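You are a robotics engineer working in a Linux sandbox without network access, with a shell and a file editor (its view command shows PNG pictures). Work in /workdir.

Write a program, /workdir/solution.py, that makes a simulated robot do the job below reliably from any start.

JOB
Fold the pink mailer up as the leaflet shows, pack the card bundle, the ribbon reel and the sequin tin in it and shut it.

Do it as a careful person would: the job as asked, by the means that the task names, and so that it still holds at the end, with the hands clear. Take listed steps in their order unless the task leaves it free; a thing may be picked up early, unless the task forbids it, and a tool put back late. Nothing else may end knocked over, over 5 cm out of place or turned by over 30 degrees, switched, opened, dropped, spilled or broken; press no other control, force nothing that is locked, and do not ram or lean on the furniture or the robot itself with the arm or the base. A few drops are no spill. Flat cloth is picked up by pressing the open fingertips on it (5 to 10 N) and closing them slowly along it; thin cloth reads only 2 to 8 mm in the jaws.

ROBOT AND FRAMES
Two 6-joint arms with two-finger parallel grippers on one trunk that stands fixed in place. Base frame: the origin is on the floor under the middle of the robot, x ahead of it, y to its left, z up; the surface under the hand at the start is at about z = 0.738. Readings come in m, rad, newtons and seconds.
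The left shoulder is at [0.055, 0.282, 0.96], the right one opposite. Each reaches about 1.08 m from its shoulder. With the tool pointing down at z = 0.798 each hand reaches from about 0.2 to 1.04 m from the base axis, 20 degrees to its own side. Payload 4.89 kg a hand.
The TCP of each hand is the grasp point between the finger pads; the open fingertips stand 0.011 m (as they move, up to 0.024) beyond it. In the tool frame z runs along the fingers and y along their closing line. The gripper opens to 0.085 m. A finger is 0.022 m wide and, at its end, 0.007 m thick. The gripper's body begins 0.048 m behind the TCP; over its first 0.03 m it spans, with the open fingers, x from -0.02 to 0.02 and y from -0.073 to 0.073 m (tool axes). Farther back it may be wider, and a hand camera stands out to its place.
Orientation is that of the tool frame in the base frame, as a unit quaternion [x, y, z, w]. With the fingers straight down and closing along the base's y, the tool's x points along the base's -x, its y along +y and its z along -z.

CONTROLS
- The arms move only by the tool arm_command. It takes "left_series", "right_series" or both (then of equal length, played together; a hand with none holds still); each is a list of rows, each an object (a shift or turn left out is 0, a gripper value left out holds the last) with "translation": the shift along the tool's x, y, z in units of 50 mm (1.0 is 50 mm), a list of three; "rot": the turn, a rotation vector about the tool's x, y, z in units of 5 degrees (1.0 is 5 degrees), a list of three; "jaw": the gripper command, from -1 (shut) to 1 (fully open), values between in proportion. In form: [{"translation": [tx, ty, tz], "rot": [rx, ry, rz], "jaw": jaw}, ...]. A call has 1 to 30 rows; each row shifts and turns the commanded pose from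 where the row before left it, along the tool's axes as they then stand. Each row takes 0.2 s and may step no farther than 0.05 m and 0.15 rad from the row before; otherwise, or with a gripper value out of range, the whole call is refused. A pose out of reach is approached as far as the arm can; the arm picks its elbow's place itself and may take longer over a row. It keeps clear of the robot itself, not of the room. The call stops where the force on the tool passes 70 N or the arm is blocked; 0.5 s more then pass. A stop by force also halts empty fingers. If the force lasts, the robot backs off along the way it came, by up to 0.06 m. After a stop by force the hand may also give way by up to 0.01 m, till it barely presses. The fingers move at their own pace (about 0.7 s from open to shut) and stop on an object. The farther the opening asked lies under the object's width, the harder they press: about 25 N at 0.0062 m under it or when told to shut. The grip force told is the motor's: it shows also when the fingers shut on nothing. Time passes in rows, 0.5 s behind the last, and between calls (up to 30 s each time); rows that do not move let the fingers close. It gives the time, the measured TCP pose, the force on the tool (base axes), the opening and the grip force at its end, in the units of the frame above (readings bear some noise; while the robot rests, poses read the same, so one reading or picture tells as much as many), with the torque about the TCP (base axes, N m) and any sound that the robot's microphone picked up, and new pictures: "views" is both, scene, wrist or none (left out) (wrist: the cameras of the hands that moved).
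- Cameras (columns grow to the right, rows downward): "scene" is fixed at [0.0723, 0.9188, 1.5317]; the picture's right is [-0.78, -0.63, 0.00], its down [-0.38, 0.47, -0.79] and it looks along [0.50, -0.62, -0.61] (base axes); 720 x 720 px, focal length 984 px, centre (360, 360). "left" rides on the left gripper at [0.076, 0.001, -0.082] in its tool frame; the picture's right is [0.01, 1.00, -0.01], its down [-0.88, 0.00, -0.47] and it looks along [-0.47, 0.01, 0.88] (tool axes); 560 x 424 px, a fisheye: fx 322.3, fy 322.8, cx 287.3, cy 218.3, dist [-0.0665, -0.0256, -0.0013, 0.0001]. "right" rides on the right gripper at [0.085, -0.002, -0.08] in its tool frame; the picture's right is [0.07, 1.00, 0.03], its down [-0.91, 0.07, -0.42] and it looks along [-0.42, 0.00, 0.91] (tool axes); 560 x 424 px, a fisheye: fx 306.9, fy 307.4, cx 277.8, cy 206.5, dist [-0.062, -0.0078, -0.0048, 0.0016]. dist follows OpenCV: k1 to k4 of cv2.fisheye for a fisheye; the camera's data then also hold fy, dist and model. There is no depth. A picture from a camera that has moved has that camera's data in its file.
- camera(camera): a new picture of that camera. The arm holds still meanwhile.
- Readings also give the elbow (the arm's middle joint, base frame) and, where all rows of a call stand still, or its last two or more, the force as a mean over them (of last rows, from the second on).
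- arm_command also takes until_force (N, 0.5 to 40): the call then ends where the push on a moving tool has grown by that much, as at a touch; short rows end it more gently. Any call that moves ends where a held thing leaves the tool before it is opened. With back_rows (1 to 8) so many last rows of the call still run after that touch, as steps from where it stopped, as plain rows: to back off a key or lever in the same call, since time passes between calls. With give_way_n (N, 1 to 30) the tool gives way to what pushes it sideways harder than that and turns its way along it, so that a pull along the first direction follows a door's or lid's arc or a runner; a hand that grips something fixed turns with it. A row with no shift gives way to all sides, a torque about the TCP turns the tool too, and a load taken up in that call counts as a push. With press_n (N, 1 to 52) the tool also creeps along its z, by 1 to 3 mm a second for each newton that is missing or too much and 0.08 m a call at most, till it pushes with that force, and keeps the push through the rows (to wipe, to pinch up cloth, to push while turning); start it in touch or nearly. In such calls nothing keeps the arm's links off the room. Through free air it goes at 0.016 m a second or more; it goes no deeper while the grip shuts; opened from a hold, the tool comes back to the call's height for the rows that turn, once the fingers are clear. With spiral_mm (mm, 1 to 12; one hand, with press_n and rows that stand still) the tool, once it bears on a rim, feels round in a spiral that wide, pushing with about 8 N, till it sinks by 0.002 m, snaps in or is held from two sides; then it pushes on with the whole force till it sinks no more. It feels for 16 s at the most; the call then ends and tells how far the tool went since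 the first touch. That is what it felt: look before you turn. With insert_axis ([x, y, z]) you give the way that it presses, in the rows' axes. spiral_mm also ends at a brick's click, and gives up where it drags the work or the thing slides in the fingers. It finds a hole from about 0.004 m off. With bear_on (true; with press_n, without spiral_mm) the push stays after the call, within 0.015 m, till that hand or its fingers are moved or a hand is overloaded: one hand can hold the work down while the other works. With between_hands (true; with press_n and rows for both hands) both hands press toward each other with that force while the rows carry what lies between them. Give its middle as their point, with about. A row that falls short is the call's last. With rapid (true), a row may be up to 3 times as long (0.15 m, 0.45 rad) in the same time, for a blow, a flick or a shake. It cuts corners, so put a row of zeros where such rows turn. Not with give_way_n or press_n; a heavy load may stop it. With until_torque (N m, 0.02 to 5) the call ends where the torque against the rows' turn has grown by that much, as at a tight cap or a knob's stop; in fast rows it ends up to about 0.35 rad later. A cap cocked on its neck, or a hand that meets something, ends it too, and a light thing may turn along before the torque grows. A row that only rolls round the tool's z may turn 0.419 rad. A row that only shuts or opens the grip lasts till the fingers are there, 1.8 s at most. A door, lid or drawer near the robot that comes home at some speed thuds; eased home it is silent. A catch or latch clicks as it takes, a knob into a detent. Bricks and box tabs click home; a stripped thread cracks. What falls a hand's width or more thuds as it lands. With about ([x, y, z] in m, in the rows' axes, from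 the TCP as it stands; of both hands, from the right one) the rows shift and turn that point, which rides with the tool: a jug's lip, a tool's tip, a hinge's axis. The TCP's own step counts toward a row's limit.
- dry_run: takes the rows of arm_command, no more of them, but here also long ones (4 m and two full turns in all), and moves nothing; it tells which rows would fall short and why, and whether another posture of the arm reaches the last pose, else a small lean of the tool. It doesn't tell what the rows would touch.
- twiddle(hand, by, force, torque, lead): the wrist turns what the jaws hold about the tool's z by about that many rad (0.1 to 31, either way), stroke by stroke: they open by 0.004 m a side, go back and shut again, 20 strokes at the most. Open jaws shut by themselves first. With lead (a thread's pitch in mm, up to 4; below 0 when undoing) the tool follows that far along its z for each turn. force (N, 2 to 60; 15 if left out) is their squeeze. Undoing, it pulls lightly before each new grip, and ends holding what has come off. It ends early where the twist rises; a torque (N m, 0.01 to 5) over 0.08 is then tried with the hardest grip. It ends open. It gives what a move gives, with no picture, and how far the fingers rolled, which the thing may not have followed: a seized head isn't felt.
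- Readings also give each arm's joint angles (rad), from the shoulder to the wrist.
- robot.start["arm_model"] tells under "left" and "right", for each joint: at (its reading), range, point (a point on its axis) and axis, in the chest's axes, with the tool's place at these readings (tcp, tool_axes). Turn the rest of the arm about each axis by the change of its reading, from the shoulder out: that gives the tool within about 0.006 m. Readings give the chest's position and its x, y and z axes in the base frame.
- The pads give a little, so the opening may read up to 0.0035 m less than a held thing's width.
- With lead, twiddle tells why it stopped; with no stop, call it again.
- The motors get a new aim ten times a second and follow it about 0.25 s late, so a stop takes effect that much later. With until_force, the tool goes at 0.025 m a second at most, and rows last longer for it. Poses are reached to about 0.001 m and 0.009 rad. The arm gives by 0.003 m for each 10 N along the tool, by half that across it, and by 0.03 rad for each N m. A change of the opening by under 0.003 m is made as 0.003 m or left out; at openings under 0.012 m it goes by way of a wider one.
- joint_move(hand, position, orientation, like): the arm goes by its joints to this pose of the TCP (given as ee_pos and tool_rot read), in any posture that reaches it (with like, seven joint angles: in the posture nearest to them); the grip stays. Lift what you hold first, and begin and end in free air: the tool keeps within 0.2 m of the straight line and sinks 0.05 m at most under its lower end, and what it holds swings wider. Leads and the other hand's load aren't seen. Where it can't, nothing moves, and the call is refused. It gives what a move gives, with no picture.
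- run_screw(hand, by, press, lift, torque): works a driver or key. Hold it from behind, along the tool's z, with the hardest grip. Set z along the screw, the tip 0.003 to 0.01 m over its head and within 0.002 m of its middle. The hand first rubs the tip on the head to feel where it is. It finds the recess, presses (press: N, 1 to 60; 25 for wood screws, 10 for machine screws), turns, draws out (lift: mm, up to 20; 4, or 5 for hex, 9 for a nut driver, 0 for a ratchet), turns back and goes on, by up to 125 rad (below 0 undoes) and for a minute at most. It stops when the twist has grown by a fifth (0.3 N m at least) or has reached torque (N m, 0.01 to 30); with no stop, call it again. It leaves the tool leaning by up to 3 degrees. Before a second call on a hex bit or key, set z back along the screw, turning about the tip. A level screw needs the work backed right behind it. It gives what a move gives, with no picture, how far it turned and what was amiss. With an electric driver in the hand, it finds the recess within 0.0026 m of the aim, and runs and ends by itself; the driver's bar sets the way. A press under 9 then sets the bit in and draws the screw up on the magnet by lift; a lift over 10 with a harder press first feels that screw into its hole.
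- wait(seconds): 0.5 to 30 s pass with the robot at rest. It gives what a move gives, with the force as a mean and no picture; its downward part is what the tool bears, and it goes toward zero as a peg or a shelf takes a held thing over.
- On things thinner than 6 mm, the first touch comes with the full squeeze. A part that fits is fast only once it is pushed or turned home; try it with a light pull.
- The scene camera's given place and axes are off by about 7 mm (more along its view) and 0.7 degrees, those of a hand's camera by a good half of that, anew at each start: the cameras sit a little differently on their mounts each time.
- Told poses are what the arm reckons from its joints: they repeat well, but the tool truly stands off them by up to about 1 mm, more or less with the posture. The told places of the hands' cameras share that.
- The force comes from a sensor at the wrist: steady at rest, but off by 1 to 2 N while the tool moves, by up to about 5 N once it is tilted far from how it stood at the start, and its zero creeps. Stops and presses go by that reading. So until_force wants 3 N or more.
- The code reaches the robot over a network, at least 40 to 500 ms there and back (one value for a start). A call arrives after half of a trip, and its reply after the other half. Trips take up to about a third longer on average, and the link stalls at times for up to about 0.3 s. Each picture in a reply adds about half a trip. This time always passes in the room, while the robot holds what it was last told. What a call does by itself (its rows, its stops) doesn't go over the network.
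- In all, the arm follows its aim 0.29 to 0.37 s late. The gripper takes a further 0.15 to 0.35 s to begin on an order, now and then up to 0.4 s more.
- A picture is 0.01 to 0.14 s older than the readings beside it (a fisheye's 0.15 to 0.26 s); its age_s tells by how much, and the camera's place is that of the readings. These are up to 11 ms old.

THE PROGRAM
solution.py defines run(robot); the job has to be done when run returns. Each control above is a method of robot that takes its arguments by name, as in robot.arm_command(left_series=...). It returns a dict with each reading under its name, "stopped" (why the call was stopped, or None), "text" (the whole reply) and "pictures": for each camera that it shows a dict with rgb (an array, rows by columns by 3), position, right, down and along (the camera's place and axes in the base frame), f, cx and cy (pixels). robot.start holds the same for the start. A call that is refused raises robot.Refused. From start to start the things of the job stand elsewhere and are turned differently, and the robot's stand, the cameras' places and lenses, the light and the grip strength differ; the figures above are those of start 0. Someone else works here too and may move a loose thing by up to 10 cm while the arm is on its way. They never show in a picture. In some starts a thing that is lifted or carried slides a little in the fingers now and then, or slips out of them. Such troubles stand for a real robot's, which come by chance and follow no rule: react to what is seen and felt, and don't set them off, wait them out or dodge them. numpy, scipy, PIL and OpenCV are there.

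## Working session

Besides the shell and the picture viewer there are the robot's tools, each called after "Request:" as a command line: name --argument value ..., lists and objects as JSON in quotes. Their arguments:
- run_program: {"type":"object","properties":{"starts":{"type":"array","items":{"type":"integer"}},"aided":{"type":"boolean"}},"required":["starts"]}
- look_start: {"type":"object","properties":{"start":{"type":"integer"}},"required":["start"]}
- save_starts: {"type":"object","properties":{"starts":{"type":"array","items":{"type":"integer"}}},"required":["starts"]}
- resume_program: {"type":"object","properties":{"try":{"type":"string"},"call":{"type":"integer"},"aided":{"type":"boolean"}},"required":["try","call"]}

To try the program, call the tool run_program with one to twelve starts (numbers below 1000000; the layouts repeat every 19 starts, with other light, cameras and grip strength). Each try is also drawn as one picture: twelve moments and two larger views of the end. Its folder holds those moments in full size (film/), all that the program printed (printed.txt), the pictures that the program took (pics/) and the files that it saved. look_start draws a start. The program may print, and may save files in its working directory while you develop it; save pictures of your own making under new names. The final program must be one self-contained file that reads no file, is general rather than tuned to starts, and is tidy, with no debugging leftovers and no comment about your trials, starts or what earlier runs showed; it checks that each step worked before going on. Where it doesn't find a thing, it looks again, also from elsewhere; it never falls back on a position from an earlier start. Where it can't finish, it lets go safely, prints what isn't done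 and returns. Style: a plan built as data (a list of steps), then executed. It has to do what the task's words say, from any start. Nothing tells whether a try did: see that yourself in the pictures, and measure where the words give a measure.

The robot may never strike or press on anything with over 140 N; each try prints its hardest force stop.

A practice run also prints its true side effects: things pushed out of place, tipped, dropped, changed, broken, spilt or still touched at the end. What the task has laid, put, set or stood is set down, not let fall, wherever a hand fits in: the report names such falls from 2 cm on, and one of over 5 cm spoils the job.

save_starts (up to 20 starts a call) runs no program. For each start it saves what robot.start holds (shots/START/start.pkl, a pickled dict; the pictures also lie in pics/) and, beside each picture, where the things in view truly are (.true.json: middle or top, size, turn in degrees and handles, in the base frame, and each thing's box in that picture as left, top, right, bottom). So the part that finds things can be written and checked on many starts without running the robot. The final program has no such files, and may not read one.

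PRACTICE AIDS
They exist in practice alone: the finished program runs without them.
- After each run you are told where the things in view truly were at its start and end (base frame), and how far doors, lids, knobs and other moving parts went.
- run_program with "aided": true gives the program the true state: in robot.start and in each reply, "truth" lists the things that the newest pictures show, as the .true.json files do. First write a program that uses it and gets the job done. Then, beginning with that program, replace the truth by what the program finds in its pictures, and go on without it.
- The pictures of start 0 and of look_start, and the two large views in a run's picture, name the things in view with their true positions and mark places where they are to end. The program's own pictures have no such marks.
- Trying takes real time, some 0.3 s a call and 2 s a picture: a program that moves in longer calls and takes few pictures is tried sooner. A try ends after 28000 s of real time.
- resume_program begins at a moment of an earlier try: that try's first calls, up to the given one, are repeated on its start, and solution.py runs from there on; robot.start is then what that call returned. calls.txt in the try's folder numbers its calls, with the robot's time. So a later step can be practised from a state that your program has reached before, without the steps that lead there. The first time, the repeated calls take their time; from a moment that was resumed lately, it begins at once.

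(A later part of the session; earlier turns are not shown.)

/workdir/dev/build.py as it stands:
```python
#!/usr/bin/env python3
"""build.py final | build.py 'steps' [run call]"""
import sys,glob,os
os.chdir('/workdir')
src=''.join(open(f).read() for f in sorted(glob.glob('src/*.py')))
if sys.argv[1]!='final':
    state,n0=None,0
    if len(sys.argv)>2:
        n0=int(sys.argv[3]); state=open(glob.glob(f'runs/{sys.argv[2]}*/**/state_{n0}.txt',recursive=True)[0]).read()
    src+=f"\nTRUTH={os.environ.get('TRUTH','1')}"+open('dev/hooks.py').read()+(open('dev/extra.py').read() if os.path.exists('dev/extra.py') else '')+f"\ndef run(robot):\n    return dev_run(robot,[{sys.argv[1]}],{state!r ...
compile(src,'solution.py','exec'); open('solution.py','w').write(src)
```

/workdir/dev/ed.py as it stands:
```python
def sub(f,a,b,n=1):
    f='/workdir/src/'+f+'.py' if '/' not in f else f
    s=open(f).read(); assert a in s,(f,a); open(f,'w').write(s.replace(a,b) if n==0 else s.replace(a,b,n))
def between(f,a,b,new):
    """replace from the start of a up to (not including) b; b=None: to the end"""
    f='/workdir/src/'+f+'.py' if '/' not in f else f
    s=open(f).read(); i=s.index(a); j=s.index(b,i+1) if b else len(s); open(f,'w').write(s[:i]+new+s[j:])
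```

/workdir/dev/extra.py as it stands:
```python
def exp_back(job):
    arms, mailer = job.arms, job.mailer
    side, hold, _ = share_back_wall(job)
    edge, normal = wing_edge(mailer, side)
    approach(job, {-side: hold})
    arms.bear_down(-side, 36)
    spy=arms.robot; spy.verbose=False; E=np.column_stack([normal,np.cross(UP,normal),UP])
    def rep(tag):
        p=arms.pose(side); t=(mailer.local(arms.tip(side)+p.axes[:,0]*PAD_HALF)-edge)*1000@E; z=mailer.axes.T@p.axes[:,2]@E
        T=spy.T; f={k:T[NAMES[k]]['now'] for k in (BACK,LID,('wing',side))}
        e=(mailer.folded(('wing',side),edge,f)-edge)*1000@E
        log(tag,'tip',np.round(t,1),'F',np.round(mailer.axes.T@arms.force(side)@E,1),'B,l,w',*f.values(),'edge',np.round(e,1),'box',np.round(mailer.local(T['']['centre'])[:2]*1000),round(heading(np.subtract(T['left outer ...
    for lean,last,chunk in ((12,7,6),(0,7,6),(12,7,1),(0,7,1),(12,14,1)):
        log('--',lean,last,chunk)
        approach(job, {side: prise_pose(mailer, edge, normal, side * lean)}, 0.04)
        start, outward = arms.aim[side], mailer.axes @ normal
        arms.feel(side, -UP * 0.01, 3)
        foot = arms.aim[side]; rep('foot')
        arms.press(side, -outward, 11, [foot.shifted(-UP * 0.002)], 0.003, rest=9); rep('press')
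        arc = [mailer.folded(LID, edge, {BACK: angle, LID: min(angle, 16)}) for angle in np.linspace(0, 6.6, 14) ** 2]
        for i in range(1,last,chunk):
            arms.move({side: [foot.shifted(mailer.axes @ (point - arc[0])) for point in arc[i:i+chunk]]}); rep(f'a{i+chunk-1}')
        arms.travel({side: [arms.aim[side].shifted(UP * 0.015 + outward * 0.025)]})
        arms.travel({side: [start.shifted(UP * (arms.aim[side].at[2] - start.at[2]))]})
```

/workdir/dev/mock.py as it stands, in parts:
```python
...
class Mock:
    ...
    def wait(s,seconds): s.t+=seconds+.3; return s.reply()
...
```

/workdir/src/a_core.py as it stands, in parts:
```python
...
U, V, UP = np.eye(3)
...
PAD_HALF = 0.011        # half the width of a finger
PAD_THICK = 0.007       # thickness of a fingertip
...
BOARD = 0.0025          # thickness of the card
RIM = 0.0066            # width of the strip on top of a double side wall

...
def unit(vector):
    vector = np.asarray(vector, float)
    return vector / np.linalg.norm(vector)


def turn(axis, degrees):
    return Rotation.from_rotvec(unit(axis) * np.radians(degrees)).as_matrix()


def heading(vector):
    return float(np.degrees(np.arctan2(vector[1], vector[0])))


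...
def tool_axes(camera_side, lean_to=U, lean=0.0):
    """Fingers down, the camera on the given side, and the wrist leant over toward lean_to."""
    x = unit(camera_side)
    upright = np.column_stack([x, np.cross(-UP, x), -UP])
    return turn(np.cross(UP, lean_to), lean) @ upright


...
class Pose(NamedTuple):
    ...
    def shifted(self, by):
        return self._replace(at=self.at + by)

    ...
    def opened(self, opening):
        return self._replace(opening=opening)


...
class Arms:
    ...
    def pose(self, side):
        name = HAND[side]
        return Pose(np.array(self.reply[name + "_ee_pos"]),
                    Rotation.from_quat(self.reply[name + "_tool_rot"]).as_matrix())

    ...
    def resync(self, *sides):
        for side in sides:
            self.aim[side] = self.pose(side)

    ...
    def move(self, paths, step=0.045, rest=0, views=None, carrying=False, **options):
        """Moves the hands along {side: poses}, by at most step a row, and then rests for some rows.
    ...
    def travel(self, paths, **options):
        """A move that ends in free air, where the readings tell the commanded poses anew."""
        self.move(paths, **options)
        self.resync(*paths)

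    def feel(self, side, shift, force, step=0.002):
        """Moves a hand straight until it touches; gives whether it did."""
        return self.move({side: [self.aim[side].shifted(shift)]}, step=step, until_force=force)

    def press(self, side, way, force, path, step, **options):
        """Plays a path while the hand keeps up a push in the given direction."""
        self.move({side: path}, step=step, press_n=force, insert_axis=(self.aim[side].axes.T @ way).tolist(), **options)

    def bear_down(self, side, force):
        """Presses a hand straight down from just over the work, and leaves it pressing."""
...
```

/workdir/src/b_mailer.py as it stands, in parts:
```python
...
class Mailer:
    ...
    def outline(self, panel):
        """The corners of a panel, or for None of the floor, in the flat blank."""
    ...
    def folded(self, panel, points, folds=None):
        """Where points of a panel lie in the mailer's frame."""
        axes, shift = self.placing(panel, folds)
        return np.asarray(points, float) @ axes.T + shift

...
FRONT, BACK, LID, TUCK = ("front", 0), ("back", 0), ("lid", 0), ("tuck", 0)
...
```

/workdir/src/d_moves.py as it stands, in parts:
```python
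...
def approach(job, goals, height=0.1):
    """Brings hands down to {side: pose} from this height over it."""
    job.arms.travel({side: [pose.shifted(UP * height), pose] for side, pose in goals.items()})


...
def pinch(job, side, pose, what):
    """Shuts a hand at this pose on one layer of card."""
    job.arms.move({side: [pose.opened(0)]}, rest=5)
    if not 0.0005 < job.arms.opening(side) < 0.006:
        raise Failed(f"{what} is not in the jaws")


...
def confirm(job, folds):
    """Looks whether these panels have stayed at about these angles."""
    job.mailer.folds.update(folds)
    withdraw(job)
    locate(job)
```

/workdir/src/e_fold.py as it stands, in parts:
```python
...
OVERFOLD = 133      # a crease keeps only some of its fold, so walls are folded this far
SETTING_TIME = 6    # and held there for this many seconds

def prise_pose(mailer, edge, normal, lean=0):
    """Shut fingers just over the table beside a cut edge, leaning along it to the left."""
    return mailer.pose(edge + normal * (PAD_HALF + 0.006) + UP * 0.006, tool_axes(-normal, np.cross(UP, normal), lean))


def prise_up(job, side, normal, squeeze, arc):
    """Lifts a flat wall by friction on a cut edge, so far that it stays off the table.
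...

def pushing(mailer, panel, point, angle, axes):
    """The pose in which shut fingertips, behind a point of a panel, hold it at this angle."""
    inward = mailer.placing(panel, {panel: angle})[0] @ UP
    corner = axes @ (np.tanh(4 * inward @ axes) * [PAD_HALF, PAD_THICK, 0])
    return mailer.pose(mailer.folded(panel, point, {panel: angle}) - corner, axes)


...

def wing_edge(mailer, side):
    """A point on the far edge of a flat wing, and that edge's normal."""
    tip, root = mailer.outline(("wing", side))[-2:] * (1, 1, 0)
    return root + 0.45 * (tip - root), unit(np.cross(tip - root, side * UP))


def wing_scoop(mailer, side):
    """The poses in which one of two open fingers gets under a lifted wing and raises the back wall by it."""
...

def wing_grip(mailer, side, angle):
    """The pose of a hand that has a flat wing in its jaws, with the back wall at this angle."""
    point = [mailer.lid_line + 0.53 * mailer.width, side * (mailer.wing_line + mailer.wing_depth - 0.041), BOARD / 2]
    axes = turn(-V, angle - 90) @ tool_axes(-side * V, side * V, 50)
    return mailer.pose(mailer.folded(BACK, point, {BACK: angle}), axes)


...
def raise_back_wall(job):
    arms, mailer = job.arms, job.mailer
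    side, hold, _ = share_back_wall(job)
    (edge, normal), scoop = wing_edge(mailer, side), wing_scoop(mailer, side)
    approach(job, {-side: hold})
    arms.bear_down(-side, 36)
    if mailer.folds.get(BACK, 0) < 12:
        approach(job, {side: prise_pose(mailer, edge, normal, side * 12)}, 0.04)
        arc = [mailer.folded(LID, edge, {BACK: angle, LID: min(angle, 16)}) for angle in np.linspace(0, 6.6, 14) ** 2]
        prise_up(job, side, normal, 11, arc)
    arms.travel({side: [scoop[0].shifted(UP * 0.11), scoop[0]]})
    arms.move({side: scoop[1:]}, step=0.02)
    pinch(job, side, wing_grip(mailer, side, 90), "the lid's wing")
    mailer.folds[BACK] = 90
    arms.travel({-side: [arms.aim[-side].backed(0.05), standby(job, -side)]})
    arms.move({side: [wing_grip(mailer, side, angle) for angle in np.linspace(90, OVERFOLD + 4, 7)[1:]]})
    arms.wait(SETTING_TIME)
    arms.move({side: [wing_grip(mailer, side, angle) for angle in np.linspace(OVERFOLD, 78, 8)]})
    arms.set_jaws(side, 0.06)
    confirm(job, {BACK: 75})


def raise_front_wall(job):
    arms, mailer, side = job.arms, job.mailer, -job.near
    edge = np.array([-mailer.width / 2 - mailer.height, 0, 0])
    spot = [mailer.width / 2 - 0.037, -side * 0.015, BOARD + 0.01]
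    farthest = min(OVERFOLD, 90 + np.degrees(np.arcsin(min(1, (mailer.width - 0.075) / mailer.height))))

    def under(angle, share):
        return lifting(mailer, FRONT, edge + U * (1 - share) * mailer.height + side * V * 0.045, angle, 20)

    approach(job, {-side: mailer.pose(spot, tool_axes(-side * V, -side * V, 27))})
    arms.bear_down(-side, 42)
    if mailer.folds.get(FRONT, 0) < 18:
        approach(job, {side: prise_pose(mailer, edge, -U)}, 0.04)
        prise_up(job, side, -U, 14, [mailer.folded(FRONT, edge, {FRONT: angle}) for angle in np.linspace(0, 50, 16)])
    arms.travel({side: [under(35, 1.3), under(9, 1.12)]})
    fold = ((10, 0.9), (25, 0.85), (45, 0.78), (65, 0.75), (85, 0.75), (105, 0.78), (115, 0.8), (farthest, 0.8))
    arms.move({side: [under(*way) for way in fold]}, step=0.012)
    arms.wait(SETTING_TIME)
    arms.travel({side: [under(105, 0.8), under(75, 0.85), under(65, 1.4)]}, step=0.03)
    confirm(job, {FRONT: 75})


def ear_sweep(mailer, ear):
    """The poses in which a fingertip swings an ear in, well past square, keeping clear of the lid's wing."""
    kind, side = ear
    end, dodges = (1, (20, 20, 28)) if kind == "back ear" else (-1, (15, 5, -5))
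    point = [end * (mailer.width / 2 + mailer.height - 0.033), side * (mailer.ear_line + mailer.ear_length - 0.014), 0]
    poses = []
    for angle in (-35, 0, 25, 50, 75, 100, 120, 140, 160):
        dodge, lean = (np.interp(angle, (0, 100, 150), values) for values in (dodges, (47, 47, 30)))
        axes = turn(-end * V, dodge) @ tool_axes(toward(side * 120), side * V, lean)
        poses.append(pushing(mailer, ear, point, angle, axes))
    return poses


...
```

```bash
cd /workdir && cat > /tmp/e.py <<'EOF'
import sys; sys.path.insert(0,'dev')
from ed import *
between('e_fold','def prise_pose','def pushing','''def prise_up(job, side, wall, holding, last, squeeze):
    """Lifts a wall by a cut edge to the angle last. holding(mailer, side, angle) is the hand's pose on the way.

    A flat wall follows by friction alone, so the finger first pushes on the edge with the force squeeze.
    """
    arms, mailer = job.arms, job.mailer
    panel, edge, normal = cut_edge(mailer, wall, side)
    outward, clear = mailer.axes @ normal, max(0, mailer.folded(panel, edge)[2] - 0.025)
    first = np.degrees(np.arcsin(clear / (abs(edge[0]) - mailer.width / 2)))
    path = [holding(mailer, side, angle) for angle in first + np.linspace(0, 1, 22) ** 2 * (last - first)]
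    foot, offset = path[0].shifted(outward * 0.006), -outward * 0.008
    approach(job, {side: foot.shifted(UP * 0.006)}, 0.04)
    if not clear:
        foot = arms.aim[side] if arms.feel(side, -UP * 0.01, 3) else foot
        arms.press(side, -outward, squeeze, [foot.shifted(-UP * 0.001)], 0.003, rest=10)
        offset = foot.at - path[0].at
    arms.move({side: [pose.shifted(offset) for pose in path[1:]]}, step=0.02)
    arms.resync(side)


''')
between('e_fold','def wing_edge','def wing_grip','''def cut_edge(mailer, wall, side):
    """Where a long wall is lifted: a panel, a point on its edge, and that edge's normal."""
    if wall == FRONT:
        return FRONT, np.array([-mailer.width / 2 - mailer.height, side * (NOTCH + 0.009), 0]), -U
    tip, root = mailer.outline(("wing", side))[-2:] * (1, 1, 0)
    return ("wing", side), root + 0.3 * (tip - root), unit(np.cross(tip - root, side * UP))


def wing_lift(mailer, side, angle):
    """The pose in which the outer one of two open fingers holds the back wall at this angle by the lid's wing.

    One corner of the fingertip takes the edge off the table. The hand rolls about that corner till
    the other one reaches well below the edge, and turns so that this one takes over.
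    """
    _, edge, normal = cut_edge(mailer, BACK, side)
    slant, opening = abs(heading(normal)), 0.07
    roll = np.interp(angle, (0, 0.7, 4, 30, 80), (0, 2, 16, 32, 50))
    yaw = np.interp(angle, (4, 9, 30, 60), (slant - 6, slant + 2, slant, 0))
    inset = np.interp(angle, (5, 15, 30, 60, 90), (0, 0.002, 0.003, 0.012, 0.028))
    axes = turn(UP, side * yaw) @ turn(V, 4) @ tool_axes(-side * V, side * V, roll)
    corner = axes @ (PAD_HALF, -side * opening / 2, 0)
    return mailer.pose(mailer.folded(BACK, edge - U * inset, {BACK: angle}) - corner, axes, opening)


def front_lift(mailer, side, angle):
    """The pose in which shut fingers hold the front wall at this angle. They change corners as in wing_lift."""
    edge = cut_edge(mailer, FRONT, side)[1]
    roll, yaw = np.interp(angle, (0, 1.5, 8), (0, 2, 16)), np.interp(angle, (8, 13), (6, -2))
    lean, share = np.interp(angle, (18, 50), (0, 20)), np.interp(angle, (45, 80), (0, 1))
    axes = turn(UP, side * yaw) @ turn(-V, lean) @ tool_axes(-U, side * V, roll)
    point = edge + share * np.array([0.22 * mailer.height, side * 0.015, 0])
    return mailer.pose(mailer.folded(FRONT, point, {FRONT: angle}) + axes @ (PAD_HALF, side * PAD_THICK, 0), axes)


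''')
sub('e_fold','''        edge, normal = wing_edge(mailer, side)
        poses = [prise_pose(mailer, edge, normal, side * 12), *wing_scoop(mailer, side)[::2], wing_grip(mailer, side, 90)]
''','''        poses = [wing_lift(mailer, side, angle) for angle in (0, 30, 60, 90)]
''')
between('e_fold','    (edge, normal), scoop = wing_edge','    pinch(job, side, wing_grip','''    approach(job, {-side: hold})
    arms.bear_down(-side, 36)
    prise_up(job, side, BACK, wing_lift, 85, 11)
''')
between('e_fold','def raise_front_wall','def ear_sweep','''def raise_front_wall(job):
    arms, mailer, side = job.arms, job.mailer, -job.near
    spot = [mailer.width / 2 - 0.037, -side * 0.01, BOARD + 0.01]
    farthest = min(OVERFOLD - 2, 90 + np.degrees(np.arcsin(min(1, (mailer.width - 0.076) / mailer.height))))
    approach(job, {-side: mailer.pose(spot, tool_axes(-side * V, -side * V, 27))})
    arms.bear_down(-side, 42)
    prise_up(job, side, FRONT, front_lift, 70, 14)
    over = [front_lift(mailer, side, angle) for angle in np.linspace(70, farthest, 7)]
    arms.move({side: over[1:]}, step=0.012)
    arms.wait(SETTING_TIME)
    arms.travel({side: over[::-2] + [over[0].shifted(mailer.axes @ U * -0.01)]}, step=0.03)
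    confirm(job, {FRONT: 75})


''')
sub('a_core','RIM = 0.0066 ','NOTCH = 0.011           # radius of the thumb notch in the front wall\nRIM = 0.0066 ')
EOF
python3 /tmp/e.py; rm dev/extra.py; time ONLY=front dev/mock.py
```

```text
0 t=89 
1 t=88 
2 t=103  ors>(0.73,0.23,2)
3 t=106  ors>(0.62,0.12,16)
5 t=105  ors>(0.68,0.27,16)
4 t=108  ors>(0.59,0.32,2)
7 t=104  ors>(0.59,0.38,11)
6 t=110  ors>(0.72,0.28,3)
8 t=102  ors>(0.53,0.07,11)
9 t=121  ank>(0.52,0.18,-5) ors>(0.58,0.30,0)
10 t=122  ank>(0.44,0.12,-5) ors>(0.56,0.22,0)
11 t=123  ank>(0.53,0.12,-5) ors>(0.53,0.18,0)
12 t=102  ank>(0.57,0.20,0)
13 t=117  ank>(0.54,0.16,9) ors>(0.58,0.18,9)
15 t=89 
16 t=119  ank>(0.51,0.20,13) ors>(0.57,0.28,3)
14 t=122  ank>(0.40,0.33,0) ors>(0.56,0.33,0) |place_blank slackl=4@3
18 t=104  ors>(0.55,0.07,16)
17 t=121  ank>(0.65,0.26,-5) ors>(0.61,0.38,0)
real	0m44.769s
user	1m26.215s
sys	0m0.204s
```

```bash
cd /workdir && python3 dev/build.py '(true_mailer,),(true_gifts,),*P(0)'
```

```text
(no output)
```

Request:
run_program --starts '[20,25,29,33]' --aided true

```text
start 20: the program ran to its end; ended at 38 s after 15 calls; force stops 0; side effects: hm mailer is still touched; hm mailer left dust is still touched; picture: runs/049_start20/film.png
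truly, at the start (base frame, m): pink mailer middle [0.638, 0.174, 0.732], turned -88.0 degrees; card bundle middle [0.943, -0.098, 0.745], turned 109.0 degrees; pink mailer inside top [0.642, 0.175, 0.734], turned -88.0 degrees; ribbon reel middle [0.853, -0.16, 0.745], turned -77.0 degrees; sequin tin middle [0.769, -0.195, 0.746], turned -14.0 degrees; pink mailer left outer wall middle [0.633, 0.299, 0.732], turned to 0.0 degrees (shut 90.0, open 0.0); pink mailer left wall top middle [0.631, 0.334, 0.732], turned to 0.0 degrees (shut 90.0, open 0.0); pink mailer left back ear middle [0.726, 0.296, 0.732], turned to 0.0 degrees (shut 90.0, open 0.0); pink mailer left inner wall middle [0.63, 0.368, 0.732], turned to 0.0 degrees (shut 90.0, open 0.0); pink mailer left front ear middle [0.54, 0.289, 0.732], turned to -0.0 degrees (shut 90.0, open 0.0); pink mailer back wall middle [0.732, 0.178, 0.732], turned to -0.0 degrees (shut 90.0, open 0.0); pink mailer right inner wall middle [0.645, -0.019, 0.732], turned to 0.0 degrees (shut 90.0, open 0.0); pink mailer left lid wing middle [0.821, 0.287, 0.732], turned to 0.0 degrees (shut 90.0, open 0.0); pink mailer front wall middle [0.544, 0.171, 0.732], turned to 0.0 degrees (shut 90.0, open 0.0); pink mailer right wall top middle [0.644, 0.015, 0.732], turned to 0.0 degrees (shut 90.0, open 0.0); pink mailer right front ear middle [0.549, 0.053, 0.732], turned to -0.0 degrees (shut 90.0, open 0.0)
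truly, at the end (base frame, m): pink mailer middle [0.636, 0.174, 0.732], turned -87.0 degrees; card bundle middle [0.943, -0.098, 0.745], turned 109.0 degrees; pink mailer inside top [0.641, 0.174, 0.734], turned -87.0 degrees; ribbon reel middle [0.853, -0.16, 0.745], turned -77.0 degrees; sequin tin middle [0.769, -0.195, 0.746], turned -14.0 degrees; pink mailer left lid wing middle [0.714, 0.282, 0.823], turned to 12.1 degrees (shut 90.0, open 0.0); pink mailer front wall middle [0.542, 0.169, 0.732], turned to 0.0 degrees (shut 90.0, open 0.0); pink mailer right outer wall middle [0.642, 0.049, 0.732], turned to 0.0 degrees (shut 90.0, open 0.0); pink mailer right front ear middle [0.549, 0.051, 0.732], turned to 0.0 degrees (shut 90.0, open 0.0); pink mailer tuck flap middle [0.686, 0.176, 0.906], turned to 0.0 degrees (shut 90.0, open 0.0); pink mailer back wall middle [0.725, 0.178, 0.751], turned to 36.6 degrees (shut 90.0, open 0.0); pink mailer lid middle [0.724, 0.178, 0.826], turned to 78.4 degrees (shut 90.0, open 0.0); pink mailer left back ear middle [0.718, 0.296, 0.75], turned to 0.0 degrees (shut 90.0, open 0.0); pink mailer right wall top middle [0.644, 0.014, 0.732], turned to -0.0 degrees (shut 90.0, open 0.0); pink mailer right back ear middle [0.729, 0.06, 0.75], turned to 0.0 degrees (shut 90.0, open 0.0); pink mailer right lid wing middle [0.728, 0.073, 0.826], turned to 0.0 degrees (shut 90.0, open 0.0)
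truly, parts that move: pink mailer left outer wall turns from 90 (shut) to 0 (open) degrees: 0 at the start, 0 to 0 on the way, 0 at the end; pink mailer left wall top turns from 90 (shut) to 0 (open) degrees: 0 at the start, 0 to 0 on the way, -0 at the end; pink mailer left back ear turns from 90 (shut) to 0 (open) degrees: 0 at the start, 0 to 0 on the way, 0 at the end; pink mailer left inner wall turns from 90 (shut) to 0 (open) degrees: 0 at the start, 0 to 0 on the way, 0 at the end; pink mailer left front ear turns from 90 (shut) to 0 (open) degrees: -0 at the start, -0 to -0 on the way, 0 at the end; pink mailer back wall turns from 90 (shut) to 0 (open) degrees: -0 at the start, -0 to 39.5 on the way, 36.6 at the end; pink mailer right inner wall turns from 90 (shut) to 0 (open) degrees: 0 at the start, 0 to 0 on the way, -0 at the end; pink mailer left lid wing turns from 90 (shut) to 0 (open) degrees: 0 at the start, 0 to 12.1 on the way, 12.1 at the end

start 25: the program ran to its end; ended at 39 s after 15 calls; force stops 0; side effects: hm mailer is still touched; hm mailer left dust is still touched; picture: runs/049_start25/film.png
truly, at the start (base frame, m): pink mailer middle [0.759, 0.197, 0.736], turned -49.0 degrees; card bundle middle [0.807, -0.258, 0.75], turned 98.0 degrees; pink mailer inside top [0.762, 0.2, 0.737], turned -49.0 degrees; ribbon reel middle [0.798, -0.156, 0.749], turned 10.0 degrees; sequin tin middle [0.792, -0.072, 0.749], turned 93.0 degrees; pink mailer left front ear middle [0.604, 0.227, 0.736], turned to -0.0 degrees (shut 90.0, open 0.0); pink mailer front wall middle [0.684, 0.132, 0.736], turned to 0.0 degrees (shut 90.0, open 0.0); pink mailer left outer wall middle [0.67, 0.301, 0.736], turned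 to 0.0 degrees (shut 90.0, open 0.0); pink mailer left wall top middle [0.643, 0.332, 0.736], turned to 0.0 degrees (shut 90.0, open 0.0); pink mailer left inner wall middle [0.617, 0.362, 0.736], turned to 0.0 degrees (shut 90.0, open 0.0); gift board middle [0.806, -0.187, 0.738], turned -169.0 degrees; pink mailer right front ear middle [0.765, 0.04, 0.736], turned to -0.0 degrees (shut 90.0, open 0.0); pink mailer left back ear middle [0.753, 0.355, 0.736], turned to 0.0 degrees (shut 90.0, open 0.0); pink mailer back wall middle [0.835, 0.262, 0.736], turned to -0.0 degrees (shut 90.0, open 0.0)
truly, at the end (base frame, m): pink mailer middle [0.758, 0.197, 0.736], turned -49.0 degrees; card bundle middle [0.807, -0.258, 0.75], turned 98.0 degrees; pink mailer inside top [0.762, 0.2, 0.737], turned -49.0 degrees; ribbon reel middle [0.798, -0.156, 0.749], turned 10.0 degrees; pink mailer left lid wing middle [0.744, 0.337, 0.842], turned to 11.3 degrees (shut 90.0, open 0.0); pink mailer front wall middle [0.683, 0.131, 0.736], turned to 0.0 degrees (shut 90.0, open 0.0); pink mailer right outer wall middle [0.848, 0.094, 0.736], turned to 0.0 degrees (shut 90.0, open 0.0); pink mailer right front ear middle [0.765, 0.039, 0.736], turned to 0.0 degrees (shut 90.0, open 0.0); pink mailer back wall middle [0.825, 0.255, 0.763], turned to 46.4 degrees (shut 90.0, open 0.0); pink mailer left back ear middle [0.743, 0.347, 0.762], turned to 0.0 degrees (shut 90.0, open 0.0); pink mailer tuck flap middle [0.792, 0.226, 0.929], turned to 0.0 degrees (shut 90.0, open 0.0); pink mailer lid middle [0.824, 0.254, 0.845], turned to 70.2 degrees (shut 90.0, open 0.0); pink mailer right back ear middle [0.905, 0.161, 0.762], turned to 0.0 degrees (shut 90.0, open 0.0); pink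 mailer right wall top middle [0.875, 0.063, 0.736], turned to -0.0 degrees (shut 90.0, open 0.0); pink mailer right lid wing middle [0.9, 0.166, 0.845], turned to 0.0 degrees (shut 90.0, open 0.0); pink mailer left outer wall middle [0.669, 0.3, 0.736], turned to 0.0 degrees (shut 90.0, open 0.0)
truly, parts that move: pink mailer left front ear turns from 90 (shut) to 0 (open) degrees: -0 at the start, -0 to -0 on the way, 0 at the end; pink mailer front wall turns from 90 (shut) to 0 (open) degrees: 0 at the start, 0 to 0 on the way, 0 at the end; pink mailer left outer wall turns from 90 (shut) to 0 (open) degrees: 0 at the start, 0 to 0 on the way, 0 at the end; pink mailer left wall top turns from 90 (shut) to 0 (open) degrees: 0 at the start, 0 to 0 on the way, -0 at the end; pink mailer left inner wall turns from 90 (shut) to 0 (open) degrees: 0 at the start, 0 to 0 on the way, 0 at the end; pink mailer right front ear turns from 90 (shut) to 0 (open) degrees: -0 at the start, -0 to -0 on the way, 0 at the end; pink mailer left back ear turns from 90 (shut) to 0 (open) degrees: 0 at the start, 0 to 0 on the way, 0 at the end; pink mailer back wall turns from 90 (shut) to 0 (open) degrees: -0 at the start, -0 to 48.1 on the way, 46.4 at the end

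start 29: the program ran to its end; ended at 62 s after 20 calls; force stops 0; side effects: hm mailer is still touched; hm mailer right dust is still touched; picture: runs/049_start29/film.png
truly, at the start (base frame, m): pink mailer middle [0.436, 0.124, 0.751], turned -139.0 degrees; card bundle middle [0.562, -0.266, 0.764], turned -124.0 degrees; pink mailer inside top [0.439, 0.121, 0.753], turned -139.0 degrees; ribbon reel middle [0.472, -0.284, 0.763], turned -80.0 degrees; sequin tin middle [0.416, -0.243, 0.764], turned 75.0 degrees; mug middle [0.527, -0.47, 0.8], turned -4.0 degrees; gift board middle [0.496, -0.262, 0.753], turned -94.0 degrees; pink mailer left back ear middle [0.586, 0.139, 0.751], turned to 0.0 degrees (shut 90.0, open 0.0); pink mailer left outer wall middle [0.537, 0.211, 0.751], turned to -0.0 degrees (shut 90.0, open 0.0); pink mailer left wall top middle [0.563, 0.234, 0.751], turned to 0.0 degrees (shut 90.0, open 0.0); pink mailer back wall middle [0.495, 0.057, 0.751], turned to -0.0 degrees (shut 90.0, open 0.0); pink mailer left inner wall middle [0.59, 0.257, 0.751], turned to 0.0 degrees (shut 90.0, open 0.0); pink mailer left lid wing middle [0.637, 0.065, 0.751], turned to 0.0 degrees (shut 90.0, open 0.0); pink mailer left front ear middle [0.472, 0.271, 0.751], turned to -0.0 degrees (shut 90.0, open 0.0); pink mailer lid middle [0.552, -0.009, 0.751], turned to -0.0 degrees (shut 90.0, open 0.0); pink mailer front wall middle [0.378, 0.191, 0.751], turned to 0.0 degrees (shut 90.0, open 0.0)
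truly, at the end (base frame, m): pink mailer middle [0.436, 0.126, 0.751], turned -103.0 degrees; card bundle middle [0.562, -0.266, 0.764], turned -124.0 degrees; ribbon reel middle [0.472, -0.284, 0.763], turned -80.0 degrees; sequin tin middle [0.416, -0.243, 0.764], turned 75.0 degrees; pink mailer right lid wing middle [0.484, 0.0, 0.844], turned to 10.8 degrees (shut 90.0, open 0.0); pink mailer front wall middle [0.35, 0.146, 0.751], turned to 0.0 degrees (shut 90.0, open 0.0); pink mailer back wall middle [0.514, 0.109, 0.774], turned to 44.3 degrees (shut 90.0, open 0.0); pink mailer left outer wall middle [0.466, 0.256, 0.751], turned to 0.0 degrees (shut 90.0, open 0.0); pink mailer left front ear middle [0.378, 0.266, 0.751], turned to 0.0 degrees (shut 90.0, open 0.0); pink mailer right back ear middle [0.485, -0.011, 0.773], turned to 0.0 degrees (shut 90.0, open 0.0); pink mailer lid middle [0.513, 0.109, 0.846], turned to 70.9 degrees (shut 90.0, open 0.0); pink mailer tuck flap middle [0.478, 0.117, 0.921], turned to 0.0 degrees (shut 90.0, open 0.0); pink mailer left back ear middle [0.54, 0.229, 0.773], turned to 0.0 degrees (shut 90.0, open 0.0); pink mailer left wall top middle [0.473, 0.291, 0.751], turned to 0.1 degrees (shut 90.0, open 0.0); pink mailer left lid wing middle [0.538, 0.219, 0.846], turned to 0.0 degrees (shut 90.0, open 0.0); pink mailer right outer wall middle [0.406, -0.003, 0.751], turned to 0.0 degrees (shut 90.0, open 0.0)
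truly, parts that move: pink mailer left back ear turns from 90 (shut) to 0 (open) degrees: 0 at the start, 0 to 0 on the way, 0 at the end; pink mailer left outer wall turns from 90 (shut) to 0 (open) degrees: -0 at the start, -0 to -0 on the way, 0 at the end; pink mailer left wall top turns from 90 (shut) to 0 (open) degrees: 0 at the start, 0 to 0.1 on the way, 0.1 at the end; pink mailer back wall turns from 90 (shut) to 0 (open) degrees: -0 at the start, -0 to 44.3 on the way, 44.3 at the end; pink mailer left inner wall turns from 90 (shut) to 0 (open) degrees: 0 at the start, 0 to 0 on the way, -0 at the end; pink mailer left lid wing turns from 90 (shut) to 0 (open) degrees: 0 at the start, 0 to 0 on the way, 0 at the end; pink mailer left front ear turns from 90 (shut) to 0 (open) degrees: -0 at the start, -0 to -0 on the way, 0 at the end; pink mailer lid turns from 90 (shut) to 0 (open) degrees: -0 at the start, -0 to 70.9 on the way, 70.9 at the end

start 33: the program ran to its end; ended at 63 s after 20 calls; force stops 0; side effects: hm mailer is still touched; hm mailer right dust is still touched; picture: runs/049_start33/film.png
truly, at the start (base frame, m): pink mailer middle [0.395, 0.271, 0.75], turned -69.0 degrees; card bundle middle [0.564, -0.06, 0.763], turned -156.0 degrees; pink mailer inside top [0.399, 0.273, 0.751], turned -69.0 degrees; ribbon reel middle [0.655, -0.066, 0.763], turned 161.0 degrees; sequin tin middle [0.733, -0.036, 0.763], turned 161.0 degrees; spray bottle middle [0.836, -0.217, 0.883], turned 107.0 degrees; succulent middle [0.6, -0.299, 0.8], turned -47.0 degrees; pink mailer lid middle [0.574, 0.34, 0.75], turned to -0.0 degrees (shut 90.0, open 0.0); pink mailer back wall middle [0.486, 0.306, 0.75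], turned to -0.0 degrees (shut 90.0, open 0.0); pink mailer right lid wing middle [0.613, 0.239, 0.75], turned to 0.0 degrees (shut 90.0, open 0.0); pink mailer tuck flap middle [0.659, 0.373, 0.75], turned to -0.0 degrees (shut 90.0, open 0.0); pink mailer left lid wing middle [0.535, 0.441, 0.75], turned to 0.0 degrees (shut 90.0, open 0.0); pink mailer right back ear middle [0.527, 0.195, 0.75], turned to 0.0 degrees (shut 90.0, open 0.0); gift board middle [0.64, -0.045, 0.751], turned 107.0 degrees; pink mailer left back ear middle [0.442, 0.416, 0.75], turned to 0.0 degrees (shut 90.0, open 0.0); pink mailer right outer wall middle [0.441, 0.152, 0.75], turned to 0.0 degrees (shut 90.0, open 0.0)
truly, at the end (base frame, m): pink mailer middle [0.394, 0.326, 0.75], turned -87.0 degrees; pink mailer inside top [0.398, 0.326, 0.751], turned -87.0 degrees; ribbon reel middle [0.655, -0.066, 0.763], turned 161.0 degrees; sequin tin middle [0.733, -0.036, 0.763], turned 161.0 degrees; pink mailer right lid wing middle [0.483, 0.223, 0.847], turned to 11.0 degrees (shut 90.0, open 0.0); pink mailer front wall middle [0.298, 0.32, 0.75], turned to 0.0 degrees (shut 90.0, open 0.0); pink mailer left outer wall middle [0.387, 0.454, 0.75], turned to 0.0 degrees (shut 90.0, open 0.0); pink mailer back wall middle [0.482, 0.331, 0.772], turned to 40.6 degrees (shut 90.0, open 0.0); pink mailer left front ear middle [0.292, 0.439, 0.75], turned to 0.0 degrees (shut 90.0, open 0.0); pink mailer tuck flap middle [0.443, 0.329, 0.932], turned to 0.0 degrees (shut 90.0, open 0.0); pink mailer right back ear middle [0.488, 0.212, 0.771], turned to 0.0 degrees (shut 90.0, open 0.0); pink mailer lid middle [0.482, 0.331, 0.849], turned to 74.7 degrees (shut 90.0, open 0.0); pink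 mailer left wall top middle [0.385, 0.491, 0.75], turned to 0.1 degrees (shut 90.0, open 0.0); pink mailer left back ear middle [0.475, 0.449, 0.771], turned to 0.0 degrees (shut 90.0, open 0.0); pink mailer left lid wing middle [0.476, 0.439, 0.849], turned to 0.0 degrees (shut 90.0, open 0.0); pink mailer right outer wall middle [0.401, 0.198, 0.75], turned to 0.0 degrees (shut 90.0, open 0.0)
truly, parts that move: pink mailer lid turns from 90 (shut) to 0 (open) degrees: -0 at the start, -0 to 74.7 on the way, 74.7 at the end; pink mailer back wall turns from 90 (shut) to 0 (open) degrees: -0 at the start, -0 to 43.3 on the way, 40.6 at the end; pink mailer right lid wing turns from 90 (shut) to 0 (open) degrees: 0 at the start, 0 to 11 on the way, 11 at the end; pink mailer tuck flap turns from 90 (shut) to 0 (open) degrees: -0 at the start, -0 to -0 on the way, 0 at the end; pink mailer left lid wing turns from 90 (shut) to 0 (open) degrees: 0 at the start, 0 to 0 on the way, 0 at the end; pink mailer right back ear turns from 90 (shut) to 0 (open) degrees: 0 at the start, 0 to 0 on the way, 0 at the end; pink mailer left back ear turns from 90 (shut) to 0 (open) degrees: 0 at the start, 0 to 0 on the way, 0 at the end; pink mailer right outer wall turns from 90 (shut) to 0 (open) degrees: 0 at the start, 0 to 0 on the way, 0 at the end
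```

```bash
cd /workdir && for s in 20 25 29 33; do dev/l $s 'prise|raise_fr|FAIL|== end|== fold_ears 1' | cut -c1-200; done
```

```text
/workdir/runs/049_start20
9 prise_up:13 l e(0,-0,3) o70.3;  touch
10 prise_up:14 l F(10,3,0) e(-8,-3,1) o72.1; 
11 prise_up:16 l e(-10,-5,1) o70.7; [r F(-4,-1,35) d(-1,-1,-0)] B=40 lid=71 Lw=8 |box(-2,0,1) y1 t0
FAILED Failed("the lid's wing is not in the jaws")
== end t=38 real=50 call=15 B=37 lid=78 Lw=12 |box(-2,0,1) y1 t0 
/workdir/runs/049_start25
9 prise_up:13 l e(0,-0,3) o70.4;  touch
10 prise_up:14 l F(10,4,-0) e(-8,-2,1) o71.5; 
11 prise_up:16 l e(-11,-3,2) o70.8; B=48 lid=63 Lw=12
FAILED Failed("the lid's wing is not in the jaws")
== end t=39 real=58 call=15 B=46 lid=70 Lw=11 |box(-1,1,1) y0 t0 
/workdir/runs/049_start29
14 prise_up:13 r e(-1,-0,4) o70.4;  touch
15 prise_up:14 r F(9,-5,0) e(-10,3,0) o72.4; 
16 prise_up:16 [l F(-5,1,36) d(-2,0,0)] r F(1,-3,2) e(-13,4,-0) o71.3; B=43 lid=68 Rw=14 |box(-2,-0,1) y-1 t0
FAILED Failed("the lid's wing is not in the jaws")
== end t=60 real=82 call=20 B=44 lid=71 Rw=11 |box(-2,-0,1) y-1 t0 
/workdir/runs/049_start33
14 prise_up:13 r e(-1,-0,4) o70.4;  touch
15 prise_up:14 r F(11,-4,-0) e(-8,3,1) o72.0; 
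16 prise_up:16 [l F(-4,2,38) d(-1,0,0)] r F(3,-1,2) e(-13,4,0) o70.8; B=43 lid=69 Rw=9 |box(-2,0,1) y-1 t0
FAILED Failed("the lid's wing is not in the jaws")
== end t=62 real=79 call=20 B=41 lid=75 Rw=11 |box(-2,0,1) y-1 t0 
```

```bash
cd /workdir && cat > /tmp/e.py <<'EOF'
import sys; sys.path.insert(0,'dev')
from ed import *
sub('e_fold','root + 0.3 * (tip - root)','root + 0.62 * (tip - root)')
between('e_fold','    roll = np.interp(angle, (0, 0.7, 4','def front_lift','''    roll, yaw = np.interp(angle, (0, 0.7, 4), (0, 2, 22)), np.interp(angle, (4, 8, 50, 85), (slant - 6, slant + 2, slant, 10))
    axes = turn(UP, side * yaw) @ turn(V, 4) @ tool_axes(-side * V, side * V, roll)
    touch = axes @ (-PAD_HALF, -side * opening / 2, -2 * PAD_HALF * np.tan(np.radians(roll)))
    return mailer.pose(mailer.folded(BACK, edge, {BACK: angle}) - touch, axes, opening)


''')
sub('e_fold','path[0].shifted(outward * 0.006), -outward * 0.008','path[0].shifted(outward * 0.007), -outward * 0.006')
sub('e_fold','''    pinch(job, side, wing_grip(mailer, side, 90), "the lid's wing")
''','''    arms.move({side: [wing_grip(mailer, side, 90).shifted(mailer.axes @ U * -0.02).opened(0.05)]}, step=0.01)
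    pinch(job, side, wing_grip(mailer, side, 90), "the lid's wing")
''')
EOF
python3 /tmp/e.py; ONLY=back dev/mock.py | cut -c1-150 | grep '|'; python3 dev/build.py '(true_mailer,),(true_gifts,),*P(0)'
```

```text
14 t=74  ank>(0.40,0.33,0) |place_blank slackl=4@3
```

Request:
run_program --starts '[20,29]' --aided true

```text
start 20: the program ran to its end; ended at 544 s after 186 calls; force stops 0; side effects: none; picture: runs/050_start20/film.png
truly, at the start (base frame, m): pink mailer middle [0.638, 0.174, 0.732], turned -88.0 degrees; card bundle middle [0.943, -0.098, 0.745], turned 109.0 degrees; pink mailer inside top [0.642, 0.175, 0.734], turned -88.0 degrees; ribbon reel middle [0.853, -0.16, 0.745], turned -77.0 degrees; sequin tin middle [0.769, -0.195, 0.746], turned -14.0 degrees; pink mailer left outer wall middle [0.633, 0.299, 0.732], turned to 0.0 degrees (shut 90.0, open 0.0); pink mailer left wall top middle [0.631, 0.334, 0.732], turned to 0.0 degrees (shut 90.0, open 0.0); pink mailer left back ear middle [0.726, 0.296, 0.732], turned to 0.0 degrees (shut 90.0, open 0.0); pink mailer left inner wall middle [0.63, 0.368, 0.732], turned to 0.0 degrees (shut 90.0, open 0.0); pink mailer left front ear middle [0.54, 0.289, 0.732], turned to -0.0 degrees (shut 90.0, open 0.0); pink mailer back wall middle [0.732, 0.178, 0.732], turned to -0.0 degrees (shut 90.0, open 0.0); pink mailer right inner wall middle [0.645, -0.019, 0.732], turned to 0.0 degrees (shut 90.0, open 0.0); pink mailer left lid wing middle [0.821, 0.287, 0.732], turned to 0.0 degrees (shut 90.0, open 0.0); pink mailer front wall middle [0.544, 0.171, 0.732], turned to 0.0 degrees (shut 90.0, open 0.0); pink mailer right wall top middle [0.644, 0.015, 0.732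], turned to 0.0 degrees (shut 90.0, open 0.0); pink mailer right front ear middle [0.549, 0.053, 0.732], turned to -0.0 degrees (shut 90.0, open 0.0)
truly, at the end (base frame, m): pink mailer right wall top middle [0.641, 0.089, 0.795], turned to 92.7 degrees (shut 90.0, open 0.0); pink mailer left wall top middle [0.638, 0.269, 0.795], turned to 93.7 degrees (shut 90.0, open 0.0); pink mailer right lid wing middle [0.642, 0.099, 0.77], turned to 95.6 degrees (shut 90.0, open 0.0); pink mailer right outer wall middle [0.641, 0.085, 0.764], turned to 89.6 degrees (shut 90.0, open 0.0); pink mailer right inner wall middle [0.641, 0.092, 0.764], turned to 86.6 degrees (shut 90.0, open 0.0); pink mailer left lid wing middle [0.64, 0.259, 0.77], turned to 95.3 degrees (shut 90.0, open 0.0); pink mailer left outer wall middle [0.638, 0.272, 0.764], turned to 89.6 degrees (shut 90.0, open 0.0); pink mailer left inner wall middle [0.638, 0.265, 0.764], turned to 85.6 degrees (shut 90.0, open 0.0); pink mailer lid middle [0.64, 0.179, 0.793], turned to 91.2 degrees (shut 90.0, open 0.0); pink mailer front wall middle [0.576, 0.178, 0.763], turned to 89.4 degrees (shut 90.0, open 0.0); pink mailer back wall middle [0.702, 0.18, 0.764], turned to 91.0 degrees (shut 90.0, open 0.0); gift board middle [0.854, -0.13, 0.734], turned -66.0 degrees
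truly, parts that move: pink mailer left outer wall turns from 90 (shut) to 0 (open) degrees: 0 at the start, 0 to 95.4 on the way, 89.6 at the end; pink mailer left wall top turns from 90 (shut) to 0 (open) degrees: 0 at the start, 0 to 99.3 on the way, 93.7 at the end; pink mailer left back ear turns from 90 (shut) to 0 (open) degrees: 0 at the start, -0.8 to 156.8 on the way, 89.6 at the end; pink mailer left inner wall turns from 90 (shut) to 0 (open) degrees: 0 at the start, 0 to 109.3 on the way, 85.6 at the end; pink mailer left front ear turns from 90 (shut) to 0 (open) degrees: -0 at the start, -0 to 153.8 on the way, 89.6 at the end; pink mailer back wall turns from 90 (shut) to 0 (open) degrees: -0 at the start, -0 to 134.8 on the way, 91 at the end; pink mailer right inner wall turns from 90 (shut) to 0 (open) degrees: 0 at the start, 0 to 106.3 on the way, 86.6 at the end; pink mailer left lid wing turns from 90 (shut) to 0 (open) degrees: 0 at the start, -0.7 to 161.8 on the way, 95.3 at the end

start 29: the program ran to its end; ended at 134 s after 40 calls; force stops 1, the hardest at 70 N; side effects: hm mailer is still touched; picture: runs/050_start29/film.png
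truly, at the start (base frame, m): pink mailer middle [0.436, 0.124, 0.751], turned -139.0 degrees; card bundle middle [0.562, -0.266, 0.764], turned -124.0 degrees; pink mailer inside top [0.439, 0.121, 0.753], turned -139.0 degrees; ribbon reel middle [0.472, -0.284, 0.763], turned -80.0 degrees; sequin tin middle [0.416, -0.243, 0.764], turned 75.0 degrees; mug middle [0.527, -0.47, 0.8], turned -4.0 degrees; gift board middle [0.496, -0.262, 0.753], turned -94.0 degrees; pink mailer left back ear middle [0.586, 0.139, 0.751], turned to 0.0 degrees (shut 90.0, open 0.0); pink mailer left outer wall middle [0.537, 0.211, 0.751], turned to -0.0 degrees (shut 90.0, open 0.0); pink mailer left wall top middle [0.563, 0.234, 0.751], turned to 0.0 degrees (shut 90.0, open 0.0); pink mailer back wall middle [0.495, 0.057, 0.751], turned to -0.0 degrees (shut 90.0, open 0.0); pink mailer left inner wall middle [0.59, 0.257, 0.751], turned to 0.0 degrees (shut 90.0, open 0.0); pink mailer left lid wing middle [0.637, 0.065, 0.751], turned to 0.0 degrees (shut 90.0, open 0.0); pink mailer left front ear middle [0.472, 0.271, 0.751], turned to -0.0 degrees (shut 90.0, open 0.0); pink mailer lid middle [0.552, -0.009, 0.751], turned to -0.0 degrees (shut 90.0, open 0.0); pink mailer front wall middle [0.378, 0.191, 0.751], turned to 0.0 degrees (shut 90.0, open 0.0)
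truly, at the end (base frame, m): pink mailer middle [0.516, 0.18, 0.751], turned -91.0 degrees; card bundle middle [0.562, -0.266, 0.764], turned -124.0 degrees; pink mailer inside top [0.52, 0.18, 0.753], turned -91.0 degrees; ribbon reel middle [0.472, -0.284, 0.763], turned -80.0 degrees; pink mailer back wall middle [0.584, 0.18, 0.781], turned to 70.0 degrees (shut 90.0, open 0.0); pink mailer front wall middle [0.428, 0.181, 0.754], turned to 4.0 degrees (shut 90.0, open 0.0); pink mailer right front ear middle [0.428, 0.058, 0.754], turned to 0.3 degrees (shut 90.0, open 0.0); pink mailer left back ear middle [0.585, 0.302, 0.78], turned to -0.8 degrees (shut 90.0, open 0.0); pink mailer left outer wall middle [0.518, 0.313, 0.751], turned to 0.2 degrees (shut 90.0, open 0.0); pink mailer lid middle [0.614, 0.179, 0.863], turned to -0.5 degrees (shut 90.0, open 0.0); pink mailer left front ear middle [0.43, 0.304, 0.753], turned to 0.0 degrees (shut 90.0, open 0.0); pink mailer left lid wing middle [0.615, 0.292, 0.863], turned to 0.0 degrees (shut 90.0, open 0.0); pink mailer right back ear middle [0.583, 0.057, 0.78], turned to -0.8 degrees (shut 90.0, open 0.0); pink mailer left wall top middle [0.518, 0.349, 0.752], turned to 0.1 degrees (shut 90.0, open 0.0); pink mailer right outer wall middle [0.515, 0.047, 0.751], turned to 0.0 degrees (shut 90.0, open 0.0); pink mailer right lid wing middle [0.613, 0.066, 0.863], turned to 0.1 degrees (shut 90.0, open 0.0)
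truly, parts that move: pink mailer left back ear turns from 90 (shut) to 0 (open) degrees: 0 at the start, -0.8 to 0 on the way, -0.8 at the end; pink mailer left outer wall turns from 90 (shut) to 0 (open) degrees: -0 at the start, -0 to 0.2 on the way, 0.2 at the end; pink mailer left wall top turns from 90 (shut) to 0 (open) degrees: 0 at the start, 0 to 0.1 on the way, 0.1 at the end; pink mailer back wall turns from 90 (shut) to 0 (open) degrees: -0 at the start, -0 to 134.8 on the way, 70 at the end; pink mailer left inner wall turns from 90 (shut) to 0 (open) degrees: 0 at the start, 0 to 0 on the way, -0 at the end; pink mailer left lid wing turns from 90 (shut) to 0 (open) degrees: 0 at the start, 0 to 0 on the way, 0 at the end; pink mailer left front ear turns from 90 (shut) to 0 (open) degrees: -0 at the start, -0 to -0 on the way, 0 at the end; pink mailer lid turns from 90 (shut) to 0 (open) degrees: -0 at the start, -1.7 to 8.9 on the way, -0.5 at the end
```

```bash
cd /workdir && for s in 20 29; do dev/l $s 'prise|raise_fr|raise_ba|FAIL|== end|== fold_ears 1' | cut -c1-200; done
```

```text
/workdir/runs/050_start20
== raise_back_wall t=12 call=4 |box(0,0,1) y0 t0 
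6 raise_back_w:4 r F(-8,-5,34) e(-0,-0,-3); 
7 raise_back_w:4 r F(-0,0,35) e(3,2,0); 
9 prise_up:13 l e(0,1,4) o70.3;  touch
10 prise_up:14 l F(10,4,-1) e(-7,-3,0) o72.4; 
11 prise_up:16 l e(-10,-5,1) o70.3; [r F(-3,-2,36)] B=78 lid=9 Lw=7
12 raise_back_w:6 l o50.8; B=83 lid=7 Lw=3
14 raise_back_w:9 r e(1,0,-17) o85.1; |box(-3,0,1) y0 t0
15 raise_back_w:10 l F(-2,1,2) e(0,1,2) o3.2; B=135 |box(-1,2,1) y0 t0
16 raise_back_w:11 l e(0,1,2) o3.2; r o85.1; 
17 raise_back_w:12 l F(0,0,2) o2.8; B=79 lid=-2
18 raise_back_w:13 l o60.9; B=75
== raise_front_wall t=66 call=19 B=75 lid=-2 |box(0,0,1) y0 t0 
21 raise_front_:5 l F(-12,-1,38) e(0,0,-6); 
22 raise_front_:5 l F(-1,-3,42) e(4,1,0); 
24 prise_up:13 r F(-1,-1,2) e(0,0,5);  touch
25 prise_up:14 r F(-15,-3,6) e(8,-0,1); 
26 prise_up:16 [l F(3,-2,42)] r F(-5,2,1) e(11,0,-1); F=74
27 raise_front_:8 r F(-5,-0,2); F=133
28 raise_front_:9 l F(2,-2,42); r F(-4,-0,2); 
29 raise_front_:10 r; F=78
== fold_ears 1 t=102 call=30 F=78 B=71 lid=-1 |box(0,0,1) y0 t0 
== end t=544 real=689 call=186 F=89 B=91 lid=91 tuck=88 Lfe=90 Lbe=90 Lo=90 Lt=94 Li=86 Lw=95 Rfe=90 Rbe=90 Ro=90 Rt=93 Ri=87 Rw=96 |box(0,0,1) y0 t0 card[3, -35, 11]t0 ribb[35, 43, 11]t0 sequ[-15, 34
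/workdir/runs/050_start29
== raise_back_wall t=32 call=9 |box(0,0,1) y-0 t0 
11 raise_back_w:4 l F(-7,-3,34) e(0,0,-3); 
12 raise_back_w:4 l F(-1,-4,36) e(3,1,0); 
14 prise_up:13 r e(-0,0,4) o70.4;  touch
15 prise_up:14 [l F(-3,-1,36)] r F(10,-6,1) e(-7,2,-0) o72.8; 
16 prise_up:16 [l F(-6,2,36) d(-1,1,0)] r e(-10,4,0) o70.4; B=79 lid=9 Rw=8 |box(-2,1,1) y-0 t0
17 raise_back_w:6 r F(-0,-0,2) o50.8; B=83 lid=7 Rw=4
19 raise_back_w:9 l e(1,-1,-13) o84.8; 
20 raise_back_w:10 r F(-4,-3,7) o3.2; B=135
21 raise_back_w:11 l o84.8; r F(-3,-2,6) o3.2; 
22 raise_back_w:12 r F(-1,1,5) o3.2; B=80 lid=-2 |box(1,0,2) y1 t0
23 raise_back_w:13 r F(-2,-0,1) o60.1; B=76
== raise_front_wall t=111 call=30 B=70 |box(0,0,1) y-0 t0 
32 raise_front_:5 l F(-9,-3,39) e(-0,0,-5); 
33 raise_front_:5 l F(-3,-2,42) e(3,1,-0); 
35 prise_up:13 r e(0,0,2);  touch
36 prise_up:14 r F(-14,-2,7) e(9,0,1); 
37 prise_up:16 r e(-24,11,-29); F=4 |box(4,0,1) y1 t0 stops so far: 1, the hardest at 70 N stopped in row 13 (left hand): the force on the tool passed its limit at 70 N (the readings are from after th
FAILED Failed('stopped in row 13 (left hand): the force on the tool passed its limit at 70 N (the readings are from after the stop); the commanded pose is now the measured one')
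== end t=132 real=166 call=40 F=4 B=70 |box(4,0,1) y1 t0 
```

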